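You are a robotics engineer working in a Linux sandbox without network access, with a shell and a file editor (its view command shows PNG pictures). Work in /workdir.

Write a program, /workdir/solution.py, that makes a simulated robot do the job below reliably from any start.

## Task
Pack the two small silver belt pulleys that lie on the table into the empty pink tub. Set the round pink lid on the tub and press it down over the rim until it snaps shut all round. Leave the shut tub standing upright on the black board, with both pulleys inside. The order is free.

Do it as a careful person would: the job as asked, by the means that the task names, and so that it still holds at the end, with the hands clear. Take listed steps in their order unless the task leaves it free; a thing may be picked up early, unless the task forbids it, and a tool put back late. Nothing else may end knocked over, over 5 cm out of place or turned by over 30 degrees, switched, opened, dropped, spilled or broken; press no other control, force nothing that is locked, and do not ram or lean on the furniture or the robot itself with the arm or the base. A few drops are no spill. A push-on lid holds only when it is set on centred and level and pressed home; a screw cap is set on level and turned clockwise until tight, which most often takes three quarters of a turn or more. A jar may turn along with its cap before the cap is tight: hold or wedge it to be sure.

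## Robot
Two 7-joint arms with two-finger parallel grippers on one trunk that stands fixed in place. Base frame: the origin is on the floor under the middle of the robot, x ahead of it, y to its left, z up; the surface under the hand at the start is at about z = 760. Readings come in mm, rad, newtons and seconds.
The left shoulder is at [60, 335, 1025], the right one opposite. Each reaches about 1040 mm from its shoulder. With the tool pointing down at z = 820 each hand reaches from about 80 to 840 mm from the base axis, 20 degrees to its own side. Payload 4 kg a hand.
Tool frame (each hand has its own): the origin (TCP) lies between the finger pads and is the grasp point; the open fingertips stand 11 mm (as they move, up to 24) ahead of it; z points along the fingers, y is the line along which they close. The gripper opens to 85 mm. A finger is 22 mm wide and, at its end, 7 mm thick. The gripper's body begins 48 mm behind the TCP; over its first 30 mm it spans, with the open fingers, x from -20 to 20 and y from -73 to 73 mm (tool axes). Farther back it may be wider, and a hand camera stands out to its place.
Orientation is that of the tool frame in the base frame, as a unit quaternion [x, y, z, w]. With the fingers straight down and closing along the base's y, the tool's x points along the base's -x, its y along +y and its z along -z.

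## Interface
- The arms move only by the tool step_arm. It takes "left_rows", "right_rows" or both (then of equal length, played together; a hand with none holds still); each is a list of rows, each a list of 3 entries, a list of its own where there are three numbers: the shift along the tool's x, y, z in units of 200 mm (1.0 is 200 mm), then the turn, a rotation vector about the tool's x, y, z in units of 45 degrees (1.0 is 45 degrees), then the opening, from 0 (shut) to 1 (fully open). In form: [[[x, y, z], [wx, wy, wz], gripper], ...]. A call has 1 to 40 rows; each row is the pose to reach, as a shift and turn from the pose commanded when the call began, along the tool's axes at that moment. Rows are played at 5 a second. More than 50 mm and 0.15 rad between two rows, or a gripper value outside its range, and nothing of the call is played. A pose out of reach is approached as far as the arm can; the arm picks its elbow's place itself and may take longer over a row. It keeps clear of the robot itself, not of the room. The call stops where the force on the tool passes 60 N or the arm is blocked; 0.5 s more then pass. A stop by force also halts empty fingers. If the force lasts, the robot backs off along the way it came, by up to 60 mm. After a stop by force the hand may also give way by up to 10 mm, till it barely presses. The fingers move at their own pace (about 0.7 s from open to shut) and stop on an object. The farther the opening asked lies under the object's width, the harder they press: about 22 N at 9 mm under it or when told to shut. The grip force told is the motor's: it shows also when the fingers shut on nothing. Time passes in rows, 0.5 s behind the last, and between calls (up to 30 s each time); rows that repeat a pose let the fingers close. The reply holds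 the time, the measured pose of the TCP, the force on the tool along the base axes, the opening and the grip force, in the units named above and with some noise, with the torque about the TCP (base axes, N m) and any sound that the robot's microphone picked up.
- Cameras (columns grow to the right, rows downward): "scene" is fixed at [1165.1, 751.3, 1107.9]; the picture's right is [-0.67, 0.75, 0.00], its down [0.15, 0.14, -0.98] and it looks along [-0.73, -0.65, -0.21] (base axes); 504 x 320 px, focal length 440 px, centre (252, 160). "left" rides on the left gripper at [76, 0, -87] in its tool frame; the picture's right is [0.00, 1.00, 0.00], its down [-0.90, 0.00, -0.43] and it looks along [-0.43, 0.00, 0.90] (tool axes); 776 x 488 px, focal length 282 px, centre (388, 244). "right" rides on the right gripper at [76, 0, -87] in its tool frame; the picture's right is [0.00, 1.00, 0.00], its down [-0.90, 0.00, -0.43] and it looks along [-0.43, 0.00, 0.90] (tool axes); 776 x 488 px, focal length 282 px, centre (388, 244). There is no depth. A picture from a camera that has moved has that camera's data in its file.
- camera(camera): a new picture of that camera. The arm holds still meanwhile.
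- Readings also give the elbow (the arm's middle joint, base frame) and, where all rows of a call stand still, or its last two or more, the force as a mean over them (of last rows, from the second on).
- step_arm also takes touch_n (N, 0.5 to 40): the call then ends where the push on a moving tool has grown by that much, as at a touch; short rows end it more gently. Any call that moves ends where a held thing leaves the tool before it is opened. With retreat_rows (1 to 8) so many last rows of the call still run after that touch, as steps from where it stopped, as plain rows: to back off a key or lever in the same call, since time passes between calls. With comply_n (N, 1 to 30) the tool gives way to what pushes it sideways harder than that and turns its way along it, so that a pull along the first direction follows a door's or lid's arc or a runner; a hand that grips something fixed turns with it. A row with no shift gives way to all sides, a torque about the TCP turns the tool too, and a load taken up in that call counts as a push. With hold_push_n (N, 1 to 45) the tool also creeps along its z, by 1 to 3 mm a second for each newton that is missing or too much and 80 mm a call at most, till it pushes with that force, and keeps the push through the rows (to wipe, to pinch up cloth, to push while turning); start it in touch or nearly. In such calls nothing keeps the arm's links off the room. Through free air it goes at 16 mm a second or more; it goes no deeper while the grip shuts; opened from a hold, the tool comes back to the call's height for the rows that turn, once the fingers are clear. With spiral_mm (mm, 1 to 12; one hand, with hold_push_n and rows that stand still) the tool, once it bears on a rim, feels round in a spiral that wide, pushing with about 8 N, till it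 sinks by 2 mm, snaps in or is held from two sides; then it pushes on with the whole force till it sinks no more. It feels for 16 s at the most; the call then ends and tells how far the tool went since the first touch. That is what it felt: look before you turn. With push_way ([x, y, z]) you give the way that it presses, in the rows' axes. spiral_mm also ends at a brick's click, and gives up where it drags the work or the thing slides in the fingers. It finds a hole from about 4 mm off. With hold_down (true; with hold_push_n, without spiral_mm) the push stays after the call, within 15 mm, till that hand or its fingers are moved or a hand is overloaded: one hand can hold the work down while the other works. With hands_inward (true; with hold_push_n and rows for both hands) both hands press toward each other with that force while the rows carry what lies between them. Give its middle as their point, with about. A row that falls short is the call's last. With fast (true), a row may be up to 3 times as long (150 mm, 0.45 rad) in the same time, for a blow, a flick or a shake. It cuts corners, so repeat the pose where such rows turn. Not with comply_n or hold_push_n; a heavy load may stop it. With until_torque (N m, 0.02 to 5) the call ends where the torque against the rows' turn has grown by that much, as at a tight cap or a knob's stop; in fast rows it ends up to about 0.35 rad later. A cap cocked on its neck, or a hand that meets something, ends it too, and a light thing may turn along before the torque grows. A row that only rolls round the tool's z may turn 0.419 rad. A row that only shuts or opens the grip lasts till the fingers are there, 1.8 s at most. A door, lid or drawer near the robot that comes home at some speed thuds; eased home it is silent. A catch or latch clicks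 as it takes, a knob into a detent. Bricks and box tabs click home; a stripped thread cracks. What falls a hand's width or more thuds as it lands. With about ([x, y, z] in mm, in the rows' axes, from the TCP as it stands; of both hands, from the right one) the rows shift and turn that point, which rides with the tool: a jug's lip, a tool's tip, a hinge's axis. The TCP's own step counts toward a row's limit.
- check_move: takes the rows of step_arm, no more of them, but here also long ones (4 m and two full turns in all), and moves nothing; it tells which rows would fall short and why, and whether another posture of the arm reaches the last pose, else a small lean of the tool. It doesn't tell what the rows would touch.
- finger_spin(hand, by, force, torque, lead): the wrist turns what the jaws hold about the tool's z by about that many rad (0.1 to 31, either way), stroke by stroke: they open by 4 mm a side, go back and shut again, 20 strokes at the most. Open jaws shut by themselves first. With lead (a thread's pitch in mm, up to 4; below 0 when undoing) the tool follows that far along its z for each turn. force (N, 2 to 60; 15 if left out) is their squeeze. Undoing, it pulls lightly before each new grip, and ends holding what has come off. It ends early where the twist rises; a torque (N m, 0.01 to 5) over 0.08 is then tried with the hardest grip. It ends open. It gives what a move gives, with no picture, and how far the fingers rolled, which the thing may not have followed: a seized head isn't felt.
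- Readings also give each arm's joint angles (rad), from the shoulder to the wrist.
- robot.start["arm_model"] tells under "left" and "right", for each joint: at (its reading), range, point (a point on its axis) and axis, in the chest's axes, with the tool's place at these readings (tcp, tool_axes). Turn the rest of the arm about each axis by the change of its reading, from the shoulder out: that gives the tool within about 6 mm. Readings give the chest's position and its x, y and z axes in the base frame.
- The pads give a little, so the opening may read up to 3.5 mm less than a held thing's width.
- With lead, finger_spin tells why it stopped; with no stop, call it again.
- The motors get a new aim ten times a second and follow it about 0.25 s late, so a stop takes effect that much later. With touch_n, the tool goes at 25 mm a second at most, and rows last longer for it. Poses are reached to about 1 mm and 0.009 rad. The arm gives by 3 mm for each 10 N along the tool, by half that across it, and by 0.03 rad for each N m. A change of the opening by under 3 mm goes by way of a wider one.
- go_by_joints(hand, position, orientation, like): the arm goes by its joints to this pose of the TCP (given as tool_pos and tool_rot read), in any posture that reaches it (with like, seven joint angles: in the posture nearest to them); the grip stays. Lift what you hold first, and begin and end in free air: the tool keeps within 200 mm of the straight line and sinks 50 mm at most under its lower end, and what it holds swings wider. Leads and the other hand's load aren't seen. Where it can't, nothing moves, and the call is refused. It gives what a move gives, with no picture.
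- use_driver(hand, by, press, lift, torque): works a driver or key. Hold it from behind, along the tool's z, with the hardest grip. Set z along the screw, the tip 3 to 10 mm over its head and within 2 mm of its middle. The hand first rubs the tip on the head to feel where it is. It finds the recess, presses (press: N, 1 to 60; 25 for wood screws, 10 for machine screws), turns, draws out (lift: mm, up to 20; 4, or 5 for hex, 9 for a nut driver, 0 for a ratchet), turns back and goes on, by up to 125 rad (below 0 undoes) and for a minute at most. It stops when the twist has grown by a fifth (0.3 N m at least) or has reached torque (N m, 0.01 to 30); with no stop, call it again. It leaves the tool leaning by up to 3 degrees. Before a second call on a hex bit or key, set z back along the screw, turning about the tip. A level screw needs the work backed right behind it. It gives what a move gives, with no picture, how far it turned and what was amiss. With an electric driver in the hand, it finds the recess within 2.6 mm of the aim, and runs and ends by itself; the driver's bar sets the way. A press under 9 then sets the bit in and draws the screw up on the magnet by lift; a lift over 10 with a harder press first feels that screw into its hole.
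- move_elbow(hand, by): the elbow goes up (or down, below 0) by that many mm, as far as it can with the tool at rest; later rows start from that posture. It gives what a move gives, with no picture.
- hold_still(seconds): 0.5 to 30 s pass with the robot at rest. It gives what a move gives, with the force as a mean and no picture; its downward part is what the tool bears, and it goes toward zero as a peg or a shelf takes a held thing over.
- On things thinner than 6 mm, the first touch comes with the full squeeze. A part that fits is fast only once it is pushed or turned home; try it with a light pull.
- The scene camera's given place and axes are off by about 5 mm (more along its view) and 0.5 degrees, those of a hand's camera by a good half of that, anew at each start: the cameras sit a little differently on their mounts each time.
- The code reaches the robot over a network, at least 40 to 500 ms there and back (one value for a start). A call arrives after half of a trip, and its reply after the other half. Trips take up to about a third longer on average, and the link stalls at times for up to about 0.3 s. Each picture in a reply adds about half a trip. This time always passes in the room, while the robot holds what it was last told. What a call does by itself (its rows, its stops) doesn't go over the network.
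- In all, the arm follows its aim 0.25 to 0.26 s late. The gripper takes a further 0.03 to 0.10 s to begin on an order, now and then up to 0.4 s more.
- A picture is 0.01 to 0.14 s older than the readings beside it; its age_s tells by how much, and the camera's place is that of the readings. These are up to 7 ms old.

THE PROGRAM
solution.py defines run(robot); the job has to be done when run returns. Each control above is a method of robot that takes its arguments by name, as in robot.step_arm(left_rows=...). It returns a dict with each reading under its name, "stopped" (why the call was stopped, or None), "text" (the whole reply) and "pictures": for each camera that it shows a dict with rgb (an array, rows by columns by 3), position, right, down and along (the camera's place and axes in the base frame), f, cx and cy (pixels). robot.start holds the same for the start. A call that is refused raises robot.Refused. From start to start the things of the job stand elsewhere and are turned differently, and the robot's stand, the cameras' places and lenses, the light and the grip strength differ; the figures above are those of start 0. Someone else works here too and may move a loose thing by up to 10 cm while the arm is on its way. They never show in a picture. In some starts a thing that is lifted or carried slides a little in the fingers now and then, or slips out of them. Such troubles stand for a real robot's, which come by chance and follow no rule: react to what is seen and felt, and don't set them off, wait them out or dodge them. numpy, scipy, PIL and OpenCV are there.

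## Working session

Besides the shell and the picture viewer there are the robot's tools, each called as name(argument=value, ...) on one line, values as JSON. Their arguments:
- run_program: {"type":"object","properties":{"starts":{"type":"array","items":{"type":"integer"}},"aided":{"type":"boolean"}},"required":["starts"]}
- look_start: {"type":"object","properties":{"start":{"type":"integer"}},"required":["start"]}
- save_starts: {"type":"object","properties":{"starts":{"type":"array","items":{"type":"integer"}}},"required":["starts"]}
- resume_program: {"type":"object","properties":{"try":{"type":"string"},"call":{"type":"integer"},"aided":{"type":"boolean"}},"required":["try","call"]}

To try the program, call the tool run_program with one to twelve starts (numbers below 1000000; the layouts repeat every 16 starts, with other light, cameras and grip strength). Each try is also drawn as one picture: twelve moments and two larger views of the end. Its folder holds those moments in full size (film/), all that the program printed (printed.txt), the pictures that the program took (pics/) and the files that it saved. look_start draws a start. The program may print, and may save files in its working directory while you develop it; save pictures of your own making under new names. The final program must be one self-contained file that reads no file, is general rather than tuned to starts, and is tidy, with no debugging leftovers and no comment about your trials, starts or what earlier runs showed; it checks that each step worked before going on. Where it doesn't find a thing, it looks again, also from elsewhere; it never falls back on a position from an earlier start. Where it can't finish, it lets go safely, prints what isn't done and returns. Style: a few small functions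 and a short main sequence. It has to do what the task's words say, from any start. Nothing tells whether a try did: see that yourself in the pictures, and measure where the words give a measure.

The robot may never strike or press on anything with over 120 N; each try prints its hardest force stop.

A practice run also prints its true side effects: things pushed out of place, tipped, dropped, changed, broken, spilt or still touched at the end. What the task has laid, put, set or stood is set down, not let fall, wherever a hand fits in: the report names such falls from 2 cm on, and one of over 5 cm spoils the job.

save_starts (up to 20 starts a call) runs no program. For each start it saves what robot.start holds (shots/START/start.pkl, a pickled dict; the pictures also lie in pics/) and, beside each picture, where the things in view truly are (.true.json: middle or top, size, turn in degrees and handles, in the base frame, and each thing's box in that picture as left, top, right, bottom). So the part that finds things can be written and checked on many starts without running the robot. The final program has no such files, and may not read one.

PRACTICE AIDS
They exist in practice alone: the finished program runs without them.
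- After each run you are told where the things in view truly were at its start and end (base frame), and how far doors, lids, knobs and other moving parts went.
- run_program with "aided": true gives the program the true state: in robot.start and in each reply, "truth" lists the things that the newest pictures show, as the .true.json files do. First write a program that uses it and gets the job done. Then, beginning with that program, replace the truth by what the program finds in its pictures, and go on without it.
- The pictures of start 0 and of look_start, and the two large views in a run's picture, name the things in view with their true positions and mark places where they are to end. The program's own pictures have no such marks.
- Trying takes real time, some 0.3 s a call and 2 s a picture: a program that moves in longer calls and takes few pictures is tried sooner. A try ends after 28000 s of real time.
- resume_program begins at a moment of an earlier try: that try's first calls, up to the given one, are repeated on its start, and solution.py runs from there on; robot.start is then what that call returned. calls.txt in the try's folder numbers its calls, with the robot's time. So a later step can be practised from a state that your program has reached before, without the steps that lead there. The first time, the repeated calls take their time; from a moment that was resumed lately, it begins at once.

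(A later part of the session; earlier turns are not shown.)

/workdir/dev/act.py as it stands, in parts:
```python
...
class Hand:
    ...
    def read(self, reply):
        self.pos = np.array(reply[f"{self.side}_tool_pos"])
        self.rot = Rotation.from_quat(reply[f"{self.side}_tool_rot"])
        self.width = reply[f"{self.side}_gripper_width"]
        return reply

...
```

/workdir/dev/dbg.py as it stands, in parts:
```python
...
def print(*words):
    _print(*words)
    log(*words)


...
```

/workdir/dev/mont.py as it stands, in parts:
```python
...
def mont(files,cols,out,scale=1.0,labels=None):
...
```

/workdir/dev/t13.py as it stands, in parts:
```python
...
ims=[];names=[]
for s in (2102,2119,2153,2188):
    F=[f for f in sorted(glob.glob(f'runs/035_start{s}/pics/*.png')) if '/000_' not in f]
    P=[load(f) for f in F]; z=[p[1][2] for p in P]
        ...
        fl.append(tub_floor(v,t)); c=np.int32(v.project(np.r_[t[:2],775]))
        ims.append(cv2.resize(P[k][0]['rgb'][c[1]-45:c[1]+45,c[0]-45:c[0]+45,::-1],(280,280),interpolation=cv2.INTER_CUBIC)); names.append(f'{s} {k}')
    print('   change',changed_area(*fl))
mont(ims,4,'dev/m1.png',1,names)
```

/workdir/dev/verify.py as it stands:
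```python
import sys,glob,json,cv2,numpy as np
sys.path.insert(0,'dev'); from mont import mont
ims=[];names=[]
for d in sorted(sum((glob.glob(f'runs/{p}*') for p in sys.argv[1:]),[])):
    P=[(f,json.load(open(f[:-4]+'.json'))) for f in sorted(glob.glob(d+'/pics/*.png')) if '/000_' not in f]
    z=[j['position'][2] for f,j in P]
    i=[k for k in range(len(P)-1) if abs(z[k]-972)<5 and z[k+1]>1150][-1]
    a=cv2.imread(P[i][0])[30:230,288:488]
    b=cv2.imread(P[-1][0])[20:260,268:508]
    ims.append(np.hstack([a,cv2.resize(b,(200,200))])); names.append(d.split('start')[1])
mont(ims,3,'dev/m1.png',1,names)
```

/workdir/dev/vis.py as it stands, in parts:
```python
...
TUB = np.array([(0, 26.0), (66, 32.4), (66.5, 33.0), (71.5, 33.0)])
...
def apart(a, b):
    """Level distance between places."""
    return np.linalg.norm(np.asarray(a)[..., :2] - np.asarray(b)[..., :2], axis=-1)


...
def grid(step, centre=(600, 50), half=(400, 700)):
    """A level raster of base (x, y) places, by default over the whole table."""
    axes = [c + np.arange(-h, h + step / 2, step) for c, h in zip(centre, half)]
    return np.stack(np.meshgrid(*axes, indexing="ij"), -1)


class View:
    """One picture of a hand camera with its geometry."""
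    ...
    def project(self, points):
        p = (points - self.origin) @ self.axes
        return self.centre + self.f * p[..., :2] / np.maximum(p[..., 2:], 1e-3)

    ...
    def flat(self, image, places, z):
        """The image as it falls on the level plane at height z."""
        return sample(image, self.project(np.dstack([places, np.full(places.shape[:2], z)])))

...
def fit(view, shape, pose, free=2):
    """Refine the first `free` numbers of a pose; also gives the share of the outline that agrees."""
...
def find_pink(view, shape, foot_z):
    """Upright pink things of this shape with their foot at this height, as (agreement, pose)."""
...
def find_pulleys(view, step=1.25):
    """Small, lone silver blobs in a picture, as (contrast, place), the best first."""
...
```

run_program(starts=[30013,31006,32015,33008,34017,35010,36003,37012,38005,39014,40007,41000])

```text
start 30013: the program ran to its end; ended at 232 s after 134 calls; force stops 0; side effects: none; picture: runs/036_start30013/film.png
truly, at the start (base frame, mm): belt pulley middle [336.0, 314.0, 768.0], turned -34.0 degrees; pink tub middle [458.0, 174.0, 796.0], turned 178.0 degrees; belt pulley middle [380.0, 76.0, 768.0], turned 39.0 degrees; black board middle [734.0, 274.0, 768.0], turned -92.0 degrees; white block middle [735.0, 506.0, 883.0]; cardboard box lid middle [761.0, 505.0, 874.0], turned to -0.0 degrees (shut 0.0, open 150.0); pink tub lid middle [430.0, -140.0, 765.0], turned -90.0 degrees; yellow sticky flag middle [635.0, 298.0, 777.0], turned 85.0 degrees; yellow sticky flag middle [699.0, 281.0, 779.0], turned 178.0 degrees; cardboard box middle [757.0, 505.0, 816.0], turned -93.0 degrees; eraser middle [600.0, -170.0, 766.0], turned -110.0 degrees; yellow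 sticky flag middle [674.0, 32.0, 760.0], turned 138.0 degrees; usb lead middle [766.0, 654.0, 764.0]
truly, at the end (base frame, mm): pink tub middle [705.0, 208.0, 813.0], turned 178.0 degrees; black board middle [734.0, 273.0, 768.0], turned -92.0 degrees; sponge middle [620.0, -470.0, 776.0]; flux remover bottle middle [630.0, -630.0, 872.0], turned 110.0 degrees; white block middle [735.0, 506.0, 883.0]; marker pen middle [610.0, -300.0, 769.0], turned -78.0 degrees; yellow sticky flag middle [635.0, 298.0, 777.0], turned 85.0 degrees; cardboard box lid middle [761.0, 505.0, 874.0], turned to -0.0 degrees (shut 0.0, open 150.0); pink tub lid middle [705.0, 208.0, 848.0], turned -90.0 degrees; yellow sticky flag middle [699.0, 281.0, 779.0], turned 178.0 degrees; cardboard box middle [757.0, 505.0, 816.0], turned -93.0 degrees; eraser middle [600.0, -170.0, 766.0], turned -110.0 degrees
truly, parts that move: cardboard box lid turns from 0 (shut) to 150 (open) degrees: -0 at the start, -0 to -0 on the way, -0 at the end

start 31006: the program ran to its end; ended at 263 s after 153 calls; force stops 0; side effects: none; picture: runs/036_start31006/film.png
truly, at the start (base frame, mm): belt pulley middle [457.0, 431.0, 768.0], turned -158.0 degrees; pink tub middle [460.0, -45.0, 796.0], turned -57.0 degrees; belt pulley middle [603.0, -28.0, 768.0], turned 43.0 degrees; black board middle [834.0, 224.0, 768.0], turned -92.0 degrees; yellow sticky flag middle [735.0, 248.0, 777.0], turned 85.0 degrees; pink tub lid middle [530.0, -190.0, 765.0], turned -90.0 degrees; yellow sticky flag middle [799.0, 231.0, 779.0], turned 178.0 degrees
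truly, at the end (base frame, mm): pink tub middle [737.0, 159.0, 813.0], turned -58.0 degrees; black board middle [834.0, 224.0, 768.0], turned -92.0 degrees; marker pen middle [710.0, -350.0, 769.0], turned -78.0 degrees
truly, parts that move: flux remover bottle trigger turns from 0 (shut) to 20 (open) degrees: -0 at the start, -0 to -0 on the way, -0 at the end; cardboard box lid turns from 0 (shut) to 150 (open) degrees: -0 at the start, -0 to -0 on the way, -0 at the end
pack_pulley: the fingers have not closed on the thing

start 32015: the program ran to its end; ended at 282 s after 148 calls; force stops 0; side effects: none; picture: runs/036_start32015/film.png
truly, at the start (base frame, mm): belt pulley middle [505.0, -95.0, 768.0], turned 73.0 degrees; pink tub middle [557.0, 4.0, 796.0], turned -75.0 degrees; belt pulley middle [428.0, 229.0, 768.0], turned 170.0 degrees; black board middle [784.0, 173.0, 768.0], turned -92.0 degrees; pink tub lid middle [480.0, -240.0, 765.0], turned -90.0 degrees; eraser middle [650.0, -270.0, 766.0], turned -110.0 degrees; yellow sticky flag middle [685.0, 198.0, 777.0], turned 85.0 degrees
truly, at the end (base frame, mm): pink tub middle [727.0, 108.0, 813.0], turned -74.0 degrees; black board middle [784.0, 173.0, 768.0], turned -92.0 degrees; marker pen middle [660.0, -400.0, 769.0], turned -78.0 degrees; sponge middle [670.0, -570.0, 776.0]; white block middle [785.0, 406.0, 883.0]; eraser middle [650.0, -270.0, 766.0], turned -110.0 degrees; cardboard box lid middle [811.0, 404.0, 874.0], turned to -0.0 degrees (shut 0.0, open 150.0); flux remover bottle middle [680.0, -730.0, 872.0], turned 110.0 degrees
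truly, parts that move: cardboard box lid turns from 0 (shut) to 150 (open) degrees: -0 at the start, -0 to -0 on the way, -0 at the end; control box power switch turns from -9 (shut) to 9 (open) degrees: 9 at the start, 9 to 9 on the way, 9 at the end
pack_pulley: the pictures of the tub do not agree

start 33008: the program ran to its end; ended at 257 s after 137 calls; force stops 0; side effects: none; picture: runs/036_start33008/film.png
truly, at the start (base frame, mm): belt pulley middle [361.0, 9.0, 768.0], turned 162.0 degrees; pink tub middle [486.0, -5.0, 796.0], turned -159.0 degrees; belt pulley middle [366.0, 298.0, 768.0], turned -169.0 degrees; black board middle [784.0, 223.0, 768.0], turned -92.0 degrees; pink tub lid middle [480.0, -190.0, 765.0], turned -90.0 degrees; eraser middle [650.0, -220.0, 766.0], turned -110.0 degrees; yellow sticky flag middle [724.0, -18.0, 760.0], turned 138.0 degrees; marker pen middle [660.0, -350.0, 769.0], turned -78.0 degrees; small screwdriver middle [763.0, -94.0, 767.0], turned -53.0 degrees
truly, at the end (base frame, mm): pink tub middle [736.0, 158.0, 813.0], turned -158.0 degrees; black board middle [784.0, 223.0, 768.0], turned -92.0 degrees; sponge middle [670.0, -520.0, 776.0]; marker pen middle [660.0, -350.0, 769.0], turned -78.0 degrees; white block middle [785.0, 456.0, 883.0]; flux remover bottle middle [680.0, -680.0, 872.0], turned 110.0 degrees; cardboard box lid middle [811.0, 454.0, 874.0], turned to -0.0 degrees (shut 0.0, open 150.0); yellow sticky flag middle [685.0, 248.0, 777.0], turned 85.0 degrees; eraser middle [650.0, -220.0, 766.0], turned -110.0 degrees
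truly, parts that move: cardboard box lid turns from 0 (shut) to 150 (open) degrees: -0 at the start, -0 to -0 on the way, -0 at the end

start 34017: the program ran to its end; ended at 267 s after 134 calls; force stops 0; side effects: none; picture: runs/036_start34017/film.png
truly, at the start (base frame, mm): belt pulley middle [513.0, 331.0, 768.0], turned 113.0 degrees; pink tub middle [562.0, 65.0, 796.0], turned -114.0 degrees; belt pulley middle [535.0, 221.0, 768.0], turned 17.0 degrees; black board middle [784.0, 173.0, 768.0], turned -92.0 degrees; yellow sticky flag middle [685.0, 198.0, 777.0], turned 85.0 degrees; white block middle [785.0, 406.0, 883.0]; yellow sticky flag middle [749.0, 181.0, 779.0], turned 178.0 degrees; cardboard box lid middle [811.0, 404.0, 874.0], turned to -0.0 degrees (shut 0.0, open 150.0); pink tub lid middle [480.0, -240.0, 765.0], turned -90.0 degrees; cardboard box middle [807.0, 405.0, 816.0], turned -93.0 degrees
truly, at the end (base frame, mm): pink tub middle [724.0, 109.0, 813.0], turned -112.0 degrees; black board middle [784.0, 173.0, 768.0], turned -92.0 degrees; marker pen middle [660.0, -400.0, 769.0], turned -78.0 degrees; white block middle [785.0, 406.0, 883.0]; eraser middle [650.0, -270.0, 766.0], turned -110.0 degrees; cardboard box lid middle [811.0, 404.0, 874.0], turned to -0.0 degrees (shut 0.0, open 150.0)
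truly, parts that move: cardboard box lid turns from 0 (shut) to 150 (open) degrees: -0 at the start, -0 to -0 on the way, -0 at the end

start 35010: the program ran to its end; ended at 268 s after 133 calls; force stops 0; side effects: none; picture: runs/036_start35010/film.png
truly, at the start (base frame, mm): belt pulley middle [420.0, 357.0, 768.0], turned 93.0 degrees; pink tub middle [465.0, 23.0, 796.0], turned 75.0 degrees; belt pulley middle [547.0, -86.0, 768.0], turned 99.0 degrees; black board middle [734.0, 223.0, 768.0], turned -92.0 degrees; pink tub lid middle [430.0, -190.0, 765.0], turned -90.0 degrees; yellow sticky flag middle [635.0, 248.0, 777.0], turned 85.0 degrees; eraser middle [600.0, -220.0, 766.0], turned -110.0 degrees; yellow sticky flag middle [699.0, 231.0, 779.0], turned 178.0 degrees
truly, at the end (base frame, mm): pink tub middle [707.0, 157.0, 813.0], turned 70.0 degrees; black board middle [734.0, 223.0, 768.0], turned -92.0 degrees; sponge middle [620.0, -520.0, 776.0]; white block middle [735.0, 456.0, 883.0]; marker pen middle [610.0, -350.0, 769.0], turned -78.0 degrees; flux remover bottle middle [630.0, -680.0, 872.0], turned 110.0 degrees; cardboard box lid middle [761.0, 454.0, 874.0], turned to -0.0 degrees (shut 0.0, open 150.0); yellow sticky flag middle [635.0, 248.0, 777.0], turned 85.0 degrees; eraser middle [600.0, -220.0, 766.0], turned -110.0 degrees; cardboard box middle [757.0, 455.0, 816.0], turned -93.0 degrees
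truly, parts that move: cardboard box lid turns from 0 (shut) to 150 (open) degrees: -0 at the start, -0 to -0 on the way, -0 at the end

start 36003: the program ran to its end; ended at 236 s after 131 calls; force stops 0; side effects: none; picture: runs/036_start36003/film.png
truly, at the start (base frame, mm): belt pulley middle [344.0, 392.0, 768.0], turned 101.0 degrees; pink tub middle [580.0, -48.0, 796.0], turned -103.0 degrees; belt pulley middle [436.0, 309.0, 768.0], turned -22.0 degrees; black board middle [784.0, 223.0, 768.0], turned -92.0 degrees; pink tub lid middle [480.0, -190.0, 765.0], turned -90.0 degrees; yellow sticky flag middle [685.0, 248.0, 777.0], turned 85.0 degrees; eraser middle [650.0, -220.0, 766.0], turned -110.0 degrees; yellow sticky flag middle [749.0, 231.0, 779.0], turned 178.0 degrees; white block middle [785.0, 456.0, 883.0]; cardboard box lid middle [811.0, 454.0, 874.0], turned to -0.0 degrees (shut 0.0, open 150.0); yellow sticky flag middle [724.0, -18.0, 760.0], turned 138.0 degrees; marker pen middle [660.0, -350.0, 769.0], turned -78.0 degrees
truly, at the end (base frame, mm): pink tub middle [733.0, 158.0, 813.0], turned -105.0 degrees; black board middle [784.0, 223.0, 768.0], turned -92.0 degrees; marker pen middle [660.0, -350.0, 769.0], turned -78.0 degrees; sponge middle [670.0, -520.0, 776.0]; flux remover bottle trigger middle [690.0, -709.0, 940.0], turned to -0.0 degrees (shut 0.0, open 20.0); white block middle [785.0, 456.0, 883.0]; flux remover bottle middle [680.0, -680.0, 872.0], turned 110.0 degrees; eraser middle [650.0, -220.0, 766.0], turned -110.0 degrees; cardboard box lid middle [811.0, 454.0, 874.0], turned to -0.0 degrees (shut 0.0, open 150.0); yellow sticky flag middle [685.0, 248.0, 777.0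], turned 85.0 degrees
truly, parts that move: cardboard box lid turns from 0 (shut) to 150 (open) degrees: -0 at the start, -0 to -0 on the way, -0 at the end; flux remover bottle trigger turns from 0 (shut) to 20 (open) degrees: -0 at the start, -0 to -0 on the way, -0 at the end

start 37012: the program ran to its end; ended at 263 s after 131 calls; force stops 0; side effects: none; picture: runs/036_start37012/film.png
truly, at the start (base frame, mm): belt pulley middle [489.0, 76.0, 768.0], turned -46.0 degrees; pink tub middle [416.0, -25.0, 796.0], turned 104.0 degrees; belt pulley middle [534.0, 290.0, 768.0], turned 175.0 degrees; black board middle [785.0, 225.0, 768.0], turned 178.0 degrees; pink tub lid middle [530.0, -190.0, 765.0], turned -90.0 degrees; eraser middle [700.0, -220.0, 766.0], turned -110.0 degrees
truly, at the end (base frame, mm): pink tub middle [718.0, 226.0, 813.0], turned 105.0 degrees; black board middle [785.0, 225.0, 768.0], turned 178.0 degrees; pink tub lid middle [718.0, 226.0, 848.0], turned -90.0 degrees; marker pen middle [710.0, -350.0, 769.0], turned -78.0 degrees; sponge middle [720.0, -520.0, 776.0]
truly, parts that move: cardboard box lid turns from 0 (shut) to 150 (open) degrees: -0 at the start, -0 to -0 on the way, -0 at the end

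start 38005: the program ran to its end; ended at 253 s after 130 calls; force stops 0; side effects: none; picture: runs/036_start38005/film.png
truly, at the start (base frame, mm): belt pulley middle [410.0, 244.0, 768.0], turned -27.0 degrees; pink tub middle [486.0, -103.0, 796.0], turned -3.0 degrees; belt pulley middle [332.0, 196.0, 768.0], turned -91.0 degrees; black board middle [660.0, 217.0, 768.0], turned 9.0 degrees; pink tub lid middle [430.0, -190.0, 765.0], turned -90.0 degrees; eraser middle [600.0, -220.0, 766.0], turned -110.0 degrees; marker pen middle [610.0, -350.0, 769.0], turned -78.0 degrees; yellow sticky flag middle [661.0, 181.0, 779.0], turned -81.0 degrees; yellow sticky flag middle [655.0, 115.0, 777.0], turned -174.0 degrees; yellow sticky flag middle [674.0, -18.0, 760.0], turned 138.0 degrees; small screwdriver middle [713.0, -94.0, 767.0], turned -53.0 degrees
truly, at the end (base frame, mm): pink tub middle [643.0, 276.0, 813.0], turned -3.0 degrees; black board middle [660.0, 217.0, 768.0], turned 9.0 degrees; pink tub lid middle [643.0, 276.0, 848.0], turned -115.0 degrees; sponge middle [620.0, -520.0, 776.0]; marker pen middle [610.0, -350.0, 769.0], turned -78.0 degrees; white block middle [735.0, 456.0, 883.0]; flux remover bottle middle [630.0, -680.0, 872.0], turned 110.0 degrees; cardboard box lid middle [761.0, 454.0, 874.0], turned to -0.0 degrees (shut 0.0, open 150.0); eraser middle [600.0, -220.0, 766.0], turned -110.0 degrees; cardboard box middle [757.0, 455.0, 816.0], turned -93.0 degrees
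truly, parts that move: cardboard box lid turns from 0 (shut) to 150 (open) degrees: -0 at the start, -0 to -0 on the way, -0 at the end

start 39014: the program ran to its end; ended at 234 s after 132 calls; force stops 0; side effects: none; picture: runs/036_start39014/film.png
truly, at the start (base frame, mm): belt pulley middle [546.0, 117.0, 768.0], turned -112.0 degrees; pink tub middle [467.0, 55.0, 796.0], turned 101.0 degrees; belt pulley middle [379.0, -120.0, 768.0], turned 115.0 degrees; black board middle [784.0, 223.0, 768.0], turned -92.0 degrees; pink tub lid middle [480.0, -190.0, 765.0], turned -90.0 degrees
truly, at the end (base frame, mm): pink tub middle [732.0, 157.0, 813.0], turned 100.0 degrees; black board middle [784.0, 223.0, 768.0], turned -92.0 degrees; white block middle [785.0, 456.0, 883.0]; cardboard box lid middle [811.0, 454.0, 874.0], turned to -0.0 degrees (shut 0.0, open 150.0); yellow sticky flag middle [685.0, 248.0, 777.0], turned 85.0 degrees; eraser middle [650.0, -220.0, 766.0], turned -110.0 degrees
truly, parts that move: cardboard box lid turns from 0 (shut) to 150 (open) degrees: -0 at the start, -0 to -0 on the way, -0 at the end; flux remover bottle trigger turns from 0 (shut) to 20 (open) degrees: -0 at the start, -0 to -0 on the way, -0 at the end

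start 40007: the program ran to its end; ended at 378 s after 172 calls; force stops 0; side effects: none; picture: runs/036_start40007/film.png
truly, at the start (base frame, mm): belt pulley middle [601.0, 36.0, 768.0], turned -129.0 degrees; pink tub middle [591.0, -31.0, 796.0], turned 75.0 degrees; belt pulley middle [447.0, 297.0, 768.0], turned -61.0 degrees; black board middle [834.0, 223.0, 768.0], turned -92.0 degrees; pink tub lid middle [530.0, -190.0, 765.0], turned -90.0 degrees; eraser middle [700.0, -220.0, 766.0], turned -110.0 degrees
truly, at the end (base frame, mm): pink tub middle [735.0, 151.0, 813.0], turned 83.0 degrees; black board middle [834.0, 223.0, 768.0], turned -92.0 degrees; marker pen middle [710.0, -350.0, 769.0], turned -78.0 degrees; sponge middle [720.0, -520.0, 776.0]; flux remover bottle trigger middle [740.0, -709.0, 940.0], turned to -0.0 degrees (shut 0.0, open 20.0)
truly, parts that move: flux remover bottle trigger turns from 0 (shut) to 20 (open) degrees: -0 at the start, -0 to -0 on the way, -0 at the end; cardboard box lid turns from 0 (shut) to 150 (open) degrees: -0 at the start, -0 to -0 on the way, -0 at the end
pack_pulley: the pictures of the tub do not agree

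start 41000: the program ran to its end; ended at 276 s after 147 calls; force stops 0; side effects: none; picture: runs/036_start41000/film.png
truly, at the start (base frame, mm): belt pulley middle [434.0, 186.0, 768.0], turned 148.0 degrees; pink tub middle [590.0, 142.0, 796.0], turned 134.0 degrees; belt pulley middle [578.0, 305.0, 768.0], turned 151.0 degrees; black board middle [834.0, 273.0, 768.0], turned -92.0 degrees; pink tub lid middle [530.0, -140.0, 765.0], turned -90.0 degrees; yellow sticky flag middle [735.0, 298.0, 777.0], turned 85.0 degrees
truly, at the end (base frame, mm): pink tub middle [745.0, 205.0, 813.0], turned 135.0 degrees; black board middle [834.0, 273.0, 768.0], turned -92.0 degrees; marker pen middle [710.0, -300.0, 769.0], turned -78.0 degrees
truly, parts that move: flux remover bottle trigger turns from 0 (shut) to 20 (open) degrees: -0 at the start, -0 to -0 on the way, -0 at the end; cardboard box lid turns from 0 (shut) to 150 (open) degrees: -0 at the start, -0 to -0 on the way, -0 at the end
```

```bash
cd /workdir; python dev/verify.py 036; cat > dev/t15.py <<'E'
import sys,glob,json,cv2,numpy as np
sys.path.insert(0,'dev'); from mont import mont
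from vis import *
np.set_printoptions(precision=0,suppress=True,linewidth=200)
def load(f):
    j=json.load(open(f[:-4]+'.json')); p={k:np.array(v) if isinstance(v,list) else v for k,v in j.items()}
    p['rgb']=cv2.imread(f)[...,::-1].copy()
    y=p['right']; z=0.9035*p['along']-0.4286*p['down']; x=np.cross(y,z); R=Rotation.from_matrix(np.c_[x,y,z])
    return p,p['position']-R.apply([76,0,-87]),R
for s in (31006,32015,40007):
    F=[f for f in sorted(glob.glob(f'runs/036_start{s}/pics/*.png')) if '/000_' not in f]
    for k,f in enumerate(F[:22]):
        p=load(f)
        if p[1][2]<890: continue
        v=View(*p,85,None)
        t=sorted(find_pink(v,TUB,760),key=lambda a:-a[0])
        print(s,k,p[1],'tub',t[0][1][:2] if t and t[0][0]>.62 else None,'pulleys',[q for c,q in find_pulleys(v) if c>2.2][:2])
E
python dev/t15.py
```

```text
31006 0 [ 486. -149. 1100.] tub [457. -48.] pulleys [array([602., -31.], dtype=float32)]
31006 1 [431. -52. 960.] tub [459. -50.] pulleys []
31006 8 [543. -33. 899.] tub [454. -50.] pulleys [array([602., -32.], dtype=float32)]
31006 11 [ 491. -153. 1099.] tub [456. -49.] pulleys []
31006 12 [ 491.  200. 1101.] tub [461. -49.] pulleys [array([456., 424.], dtype=float32)]
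31006 13 [426. -48. 958.] tub [459. -50.] pulleys []
31006 19 [396. 422. 898.] tub None pulleys [array([457., 428.], dtype=float32)]
31006 20 [ 471. -133. 1099.] tub [457. -49.] pulleys []
31006 21 [ 471.  216. 1097.] tub [461. -49.] pulleys [array([509., 408.], dtype=float32)]
32015 0 [ 490. -152. 1099.] tub [559.   9.] pulleys [array([506., -93.], dtype=float32), array([429., 237.], dtype=float32)]
32015 1 [528.  10. 959.] tub [560.   5.] pulleys [array([504., -97.], dtype=float32), array([427., 238.], dtype=float32)]
32015 6 [ 471. -134. 1101.] tub [466.  10.] pulleys [array([506., -94.], dtype=float32), array([429., 235.], dtype=float32)]
32015 7 [435.  12. 960.] tub [469.   6.] pulleys [array([507., -97.], dtype=float32), array([430., 235.], dtype=float32)]
32015 14 [445. -93. 901.] tub [468.  14.] pulleys [array([507., -94.], dtype=float32)]
32015 17 [ 472. -136. 1099.] tub [466.   9.] pulleys [array([430., 236.], dtype=float32)]
32015 18 [439.   4. 959.] tub [464.   3.] pulleys [array([428., 227.], dtype=float32)]
40007 0 [ 491. -152. 1098.] tub [590. -36.] pulleys [array([448., 287.], dtype=float32), array([601.,  32.], dtype=float32)]
40007 1 [562. -33. 959.] tub [591. -33.] pulleys [array([601.,  33.], dtype=float32), array([450., 288.], dtype=float32)]
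40007 6 [ 472. -134. 1101.] tub None pulleys [array([601.,  31.], dtype=float32), array([448., 288.], dtype=float32)]
40007 7 [ 471.  217. 1099.] tub None pulleys [array([447., 293.], dtype=float32), array([601.,  34.], dtype=float32)]
40007 8 [332. 317. 999.] tub None pulleys [array([447., 295.], dtype=float32)]
40007 9 [332.  96. 998.] tub None pulleys [array([446., 293.], dtype=float32)]
40007 10 [ 612.   98. 1001.] tub [675. -32.] pulleys [array([602.,  34.], dtype=float32)]
40007 11 [648. -31. 960.] tub [673. -35.] pulleys [array([600.,  31.], dtype=float32)]
40007 16 [614. -33. 900.] tub [673. -36.] pulleys [array([600.,  31.], dtype=float32)]
40007 18 [411.   3. 920.] tub [466.  -4.] pulleys [array([446., 289.], dtype=float32)]
40007 19 [439.   3. 960.] tub [468.  -1.] pulleys [array([447., 290.], dtype=float32)]
```

View /workdir/dev/m1.png

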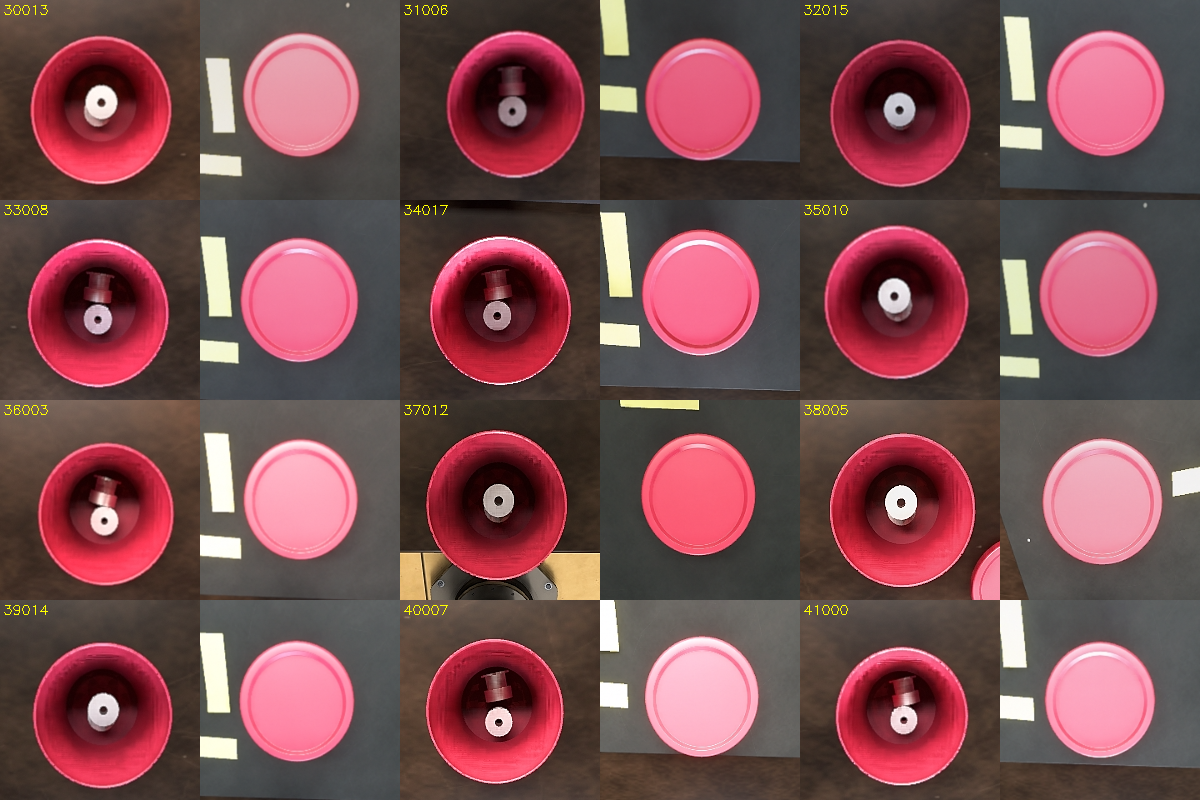

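```bash
cd /workdir; sed -e 's/(2102,2119,2153,2188)/(30013,32015,35010,37012,38005,39014)/; s/035_start/036_start/; s/(280,280)/(200,200)/; s/mont(ims,4/mont(ims,6/' -e '/__repr__/d' dev/t13.py > dev/t16.py; python dev/t16.py; cp dev/m1.png dev/m2.png
cat > dev/t17.py <<'E'
exec(open('dev/t15.py').read().split('for s in')[0])
F=[f for f in sorted(glob.glob(f'runs/036_start40007/pics/*.png')) if '/000_' not in f]
ims=[]
for k in (6,7,8,9,10):
    p=load(F[k]); v=View(*p,85,None)
    pose,a=fit(v,TUB,np.r_[674,-34,760,0,0]); fl,sh=fit(v,TUB,pose,3)
    places = grid(2, pose[:2], (26, 26)); seen = (apart(places, pose) < 26)
    light = np.sort(v.flat(v.rgb, places, 831.5)[seen].sum(1))
    print(k,pose[:2],round(a,2),fl[:3],round(sh,2),'hollow',round(float(light[len(light)//10]/light[-len(light)//10]),2))
    c=np.int32(v.project(np.r_[pose[:2],800])); im=cv2.getRectSubPix(p[0]['rgb'],(130,130),(float(c[0]),float(c[1])))
    ims.append(cv2.resize(im[...,::-1],(240,240),interpolation=cv2.INTER_CUBIC))
mont(ims,5,'dev/m1.png',1,['']*5)
a=cv2.imread('dev/m2.png'); b=cv2.imread('dev/m1.png'); cv2.imwrite('dev/m1.png',np.vstack([a[:,:1200],b[:,:1200]]))
E
python dev/t17.py
```

```text
   change 306
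   change 185
   change 299
   change 449
   change 380
   change 216
6 [674. -36.] 0.28 [677. -34. 750.] 0.29 hollow nan
7 [675. -34.] 0.32 [678. -41. 748.] 0.33 hollow nan
8 [674. -34.] 0.0 [674. -34. 760.] 0.0 hollow nan
9 [674. -34.] 0.0 [674. -34. 760.] 0.0 hollow nan
10 [675. -32.] 0.95 [674. -35. 755.] 0.98 hollow 0.34/workdir/dev/t17.py:9: RuntimeWarning: invalid value encountered in scalar divide
  print(k,pose[:2],round(a,2),fl[:3],round(sh,2),'hollow',round(float(light[len(light)//10]/light[-len(light)//10]),2))
```

View /workdir/dev/m1.png

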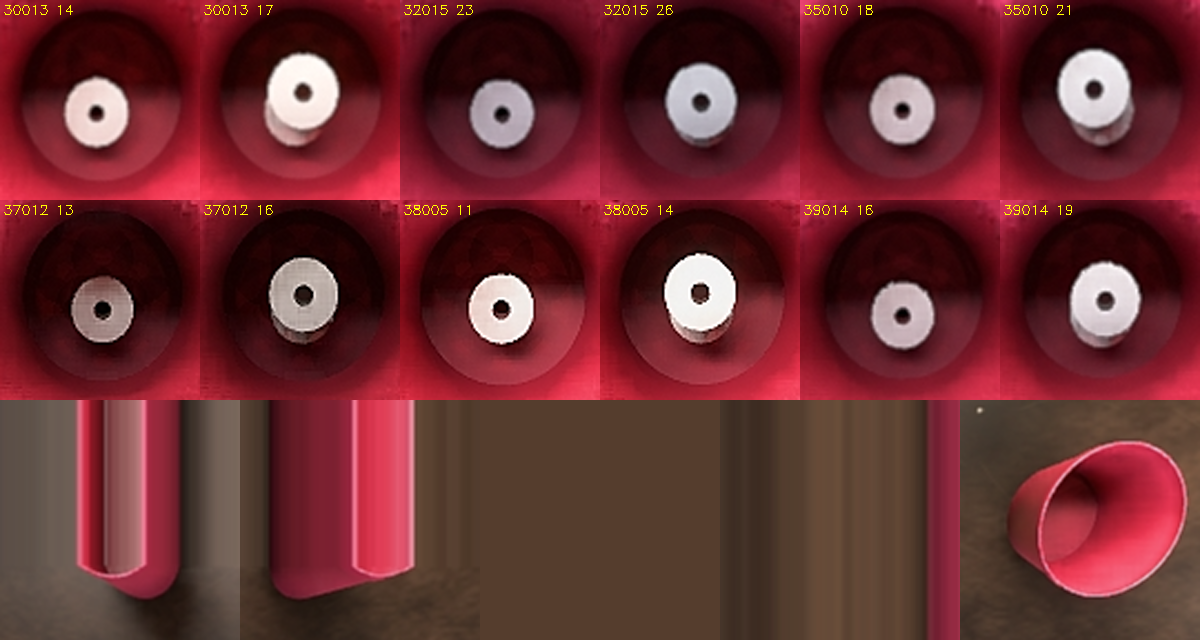

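```bash
cd /workdir; cmp solution.py runs/036_start41000/solution.py && echo "same as tested"; grep -nE "^import|^from" solution.py; grep -nE "truth|pickle|open\(|imwrite|\bstart [0-9]|trial|debug" solution.py; grep -n "#" solution.py | cut -c1-130; cat runs/036_*/printed.txt
```

```text
same as tested
5:import cv2
6:import numpy as np
7:from scipy import ndimage
8:from scipy.optimize import least_squares
9:from scipy.spatial.transform import Rotation
11:# Sizes in mm.  A round thing is a profile of (height, radius) pairs; its pose is
12:# (x, y, z of its foot, tilt about x, tilt about y), the tilts in 1/100 rad.
22:MIDDLE = np.array([470.0, 0.0])  # where both hands reach well
23:REACH, EASY_REACH = 725.0, 670.0  # level distances from a shoulder
24:AHEAD = np.pi  # the yaw at which a hand's camera points away from the robot
27:EDGE_BLOOM = 0.65  # pixels by which a bright edge spreads outward
29:TRAVEL_Z, OVER_TUB_Z = TABLE_Z + 140, TABLE_Z + 125  # heights of the TCP
30:LID_GRIP = 17.0  # height of the TCP over the foot of a held lid
31:CARRY_HEIGHT = 37.0  # of the carried tub's foot over the table
32:BESIDE_TUB = {"z": RIM_Z + 38, "offset": 73}  # the camera sees both the tub and a held lid from here
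40:# ---------------------------------------------------------------- seeing
319:# ---------------------------------------------------------------- moving
466:# ---------------------------------------------------------------- handling
574:# ---------------------------------------------------------------- the job
650:            least_change = 20  # one pulley right on top of the other changes the picture little
pack_pulley: the fingers have not closed on the thing
pack_pulley: the pictures of the tub do not agree
pack_pulley: the pictures of the tub do not agree
```

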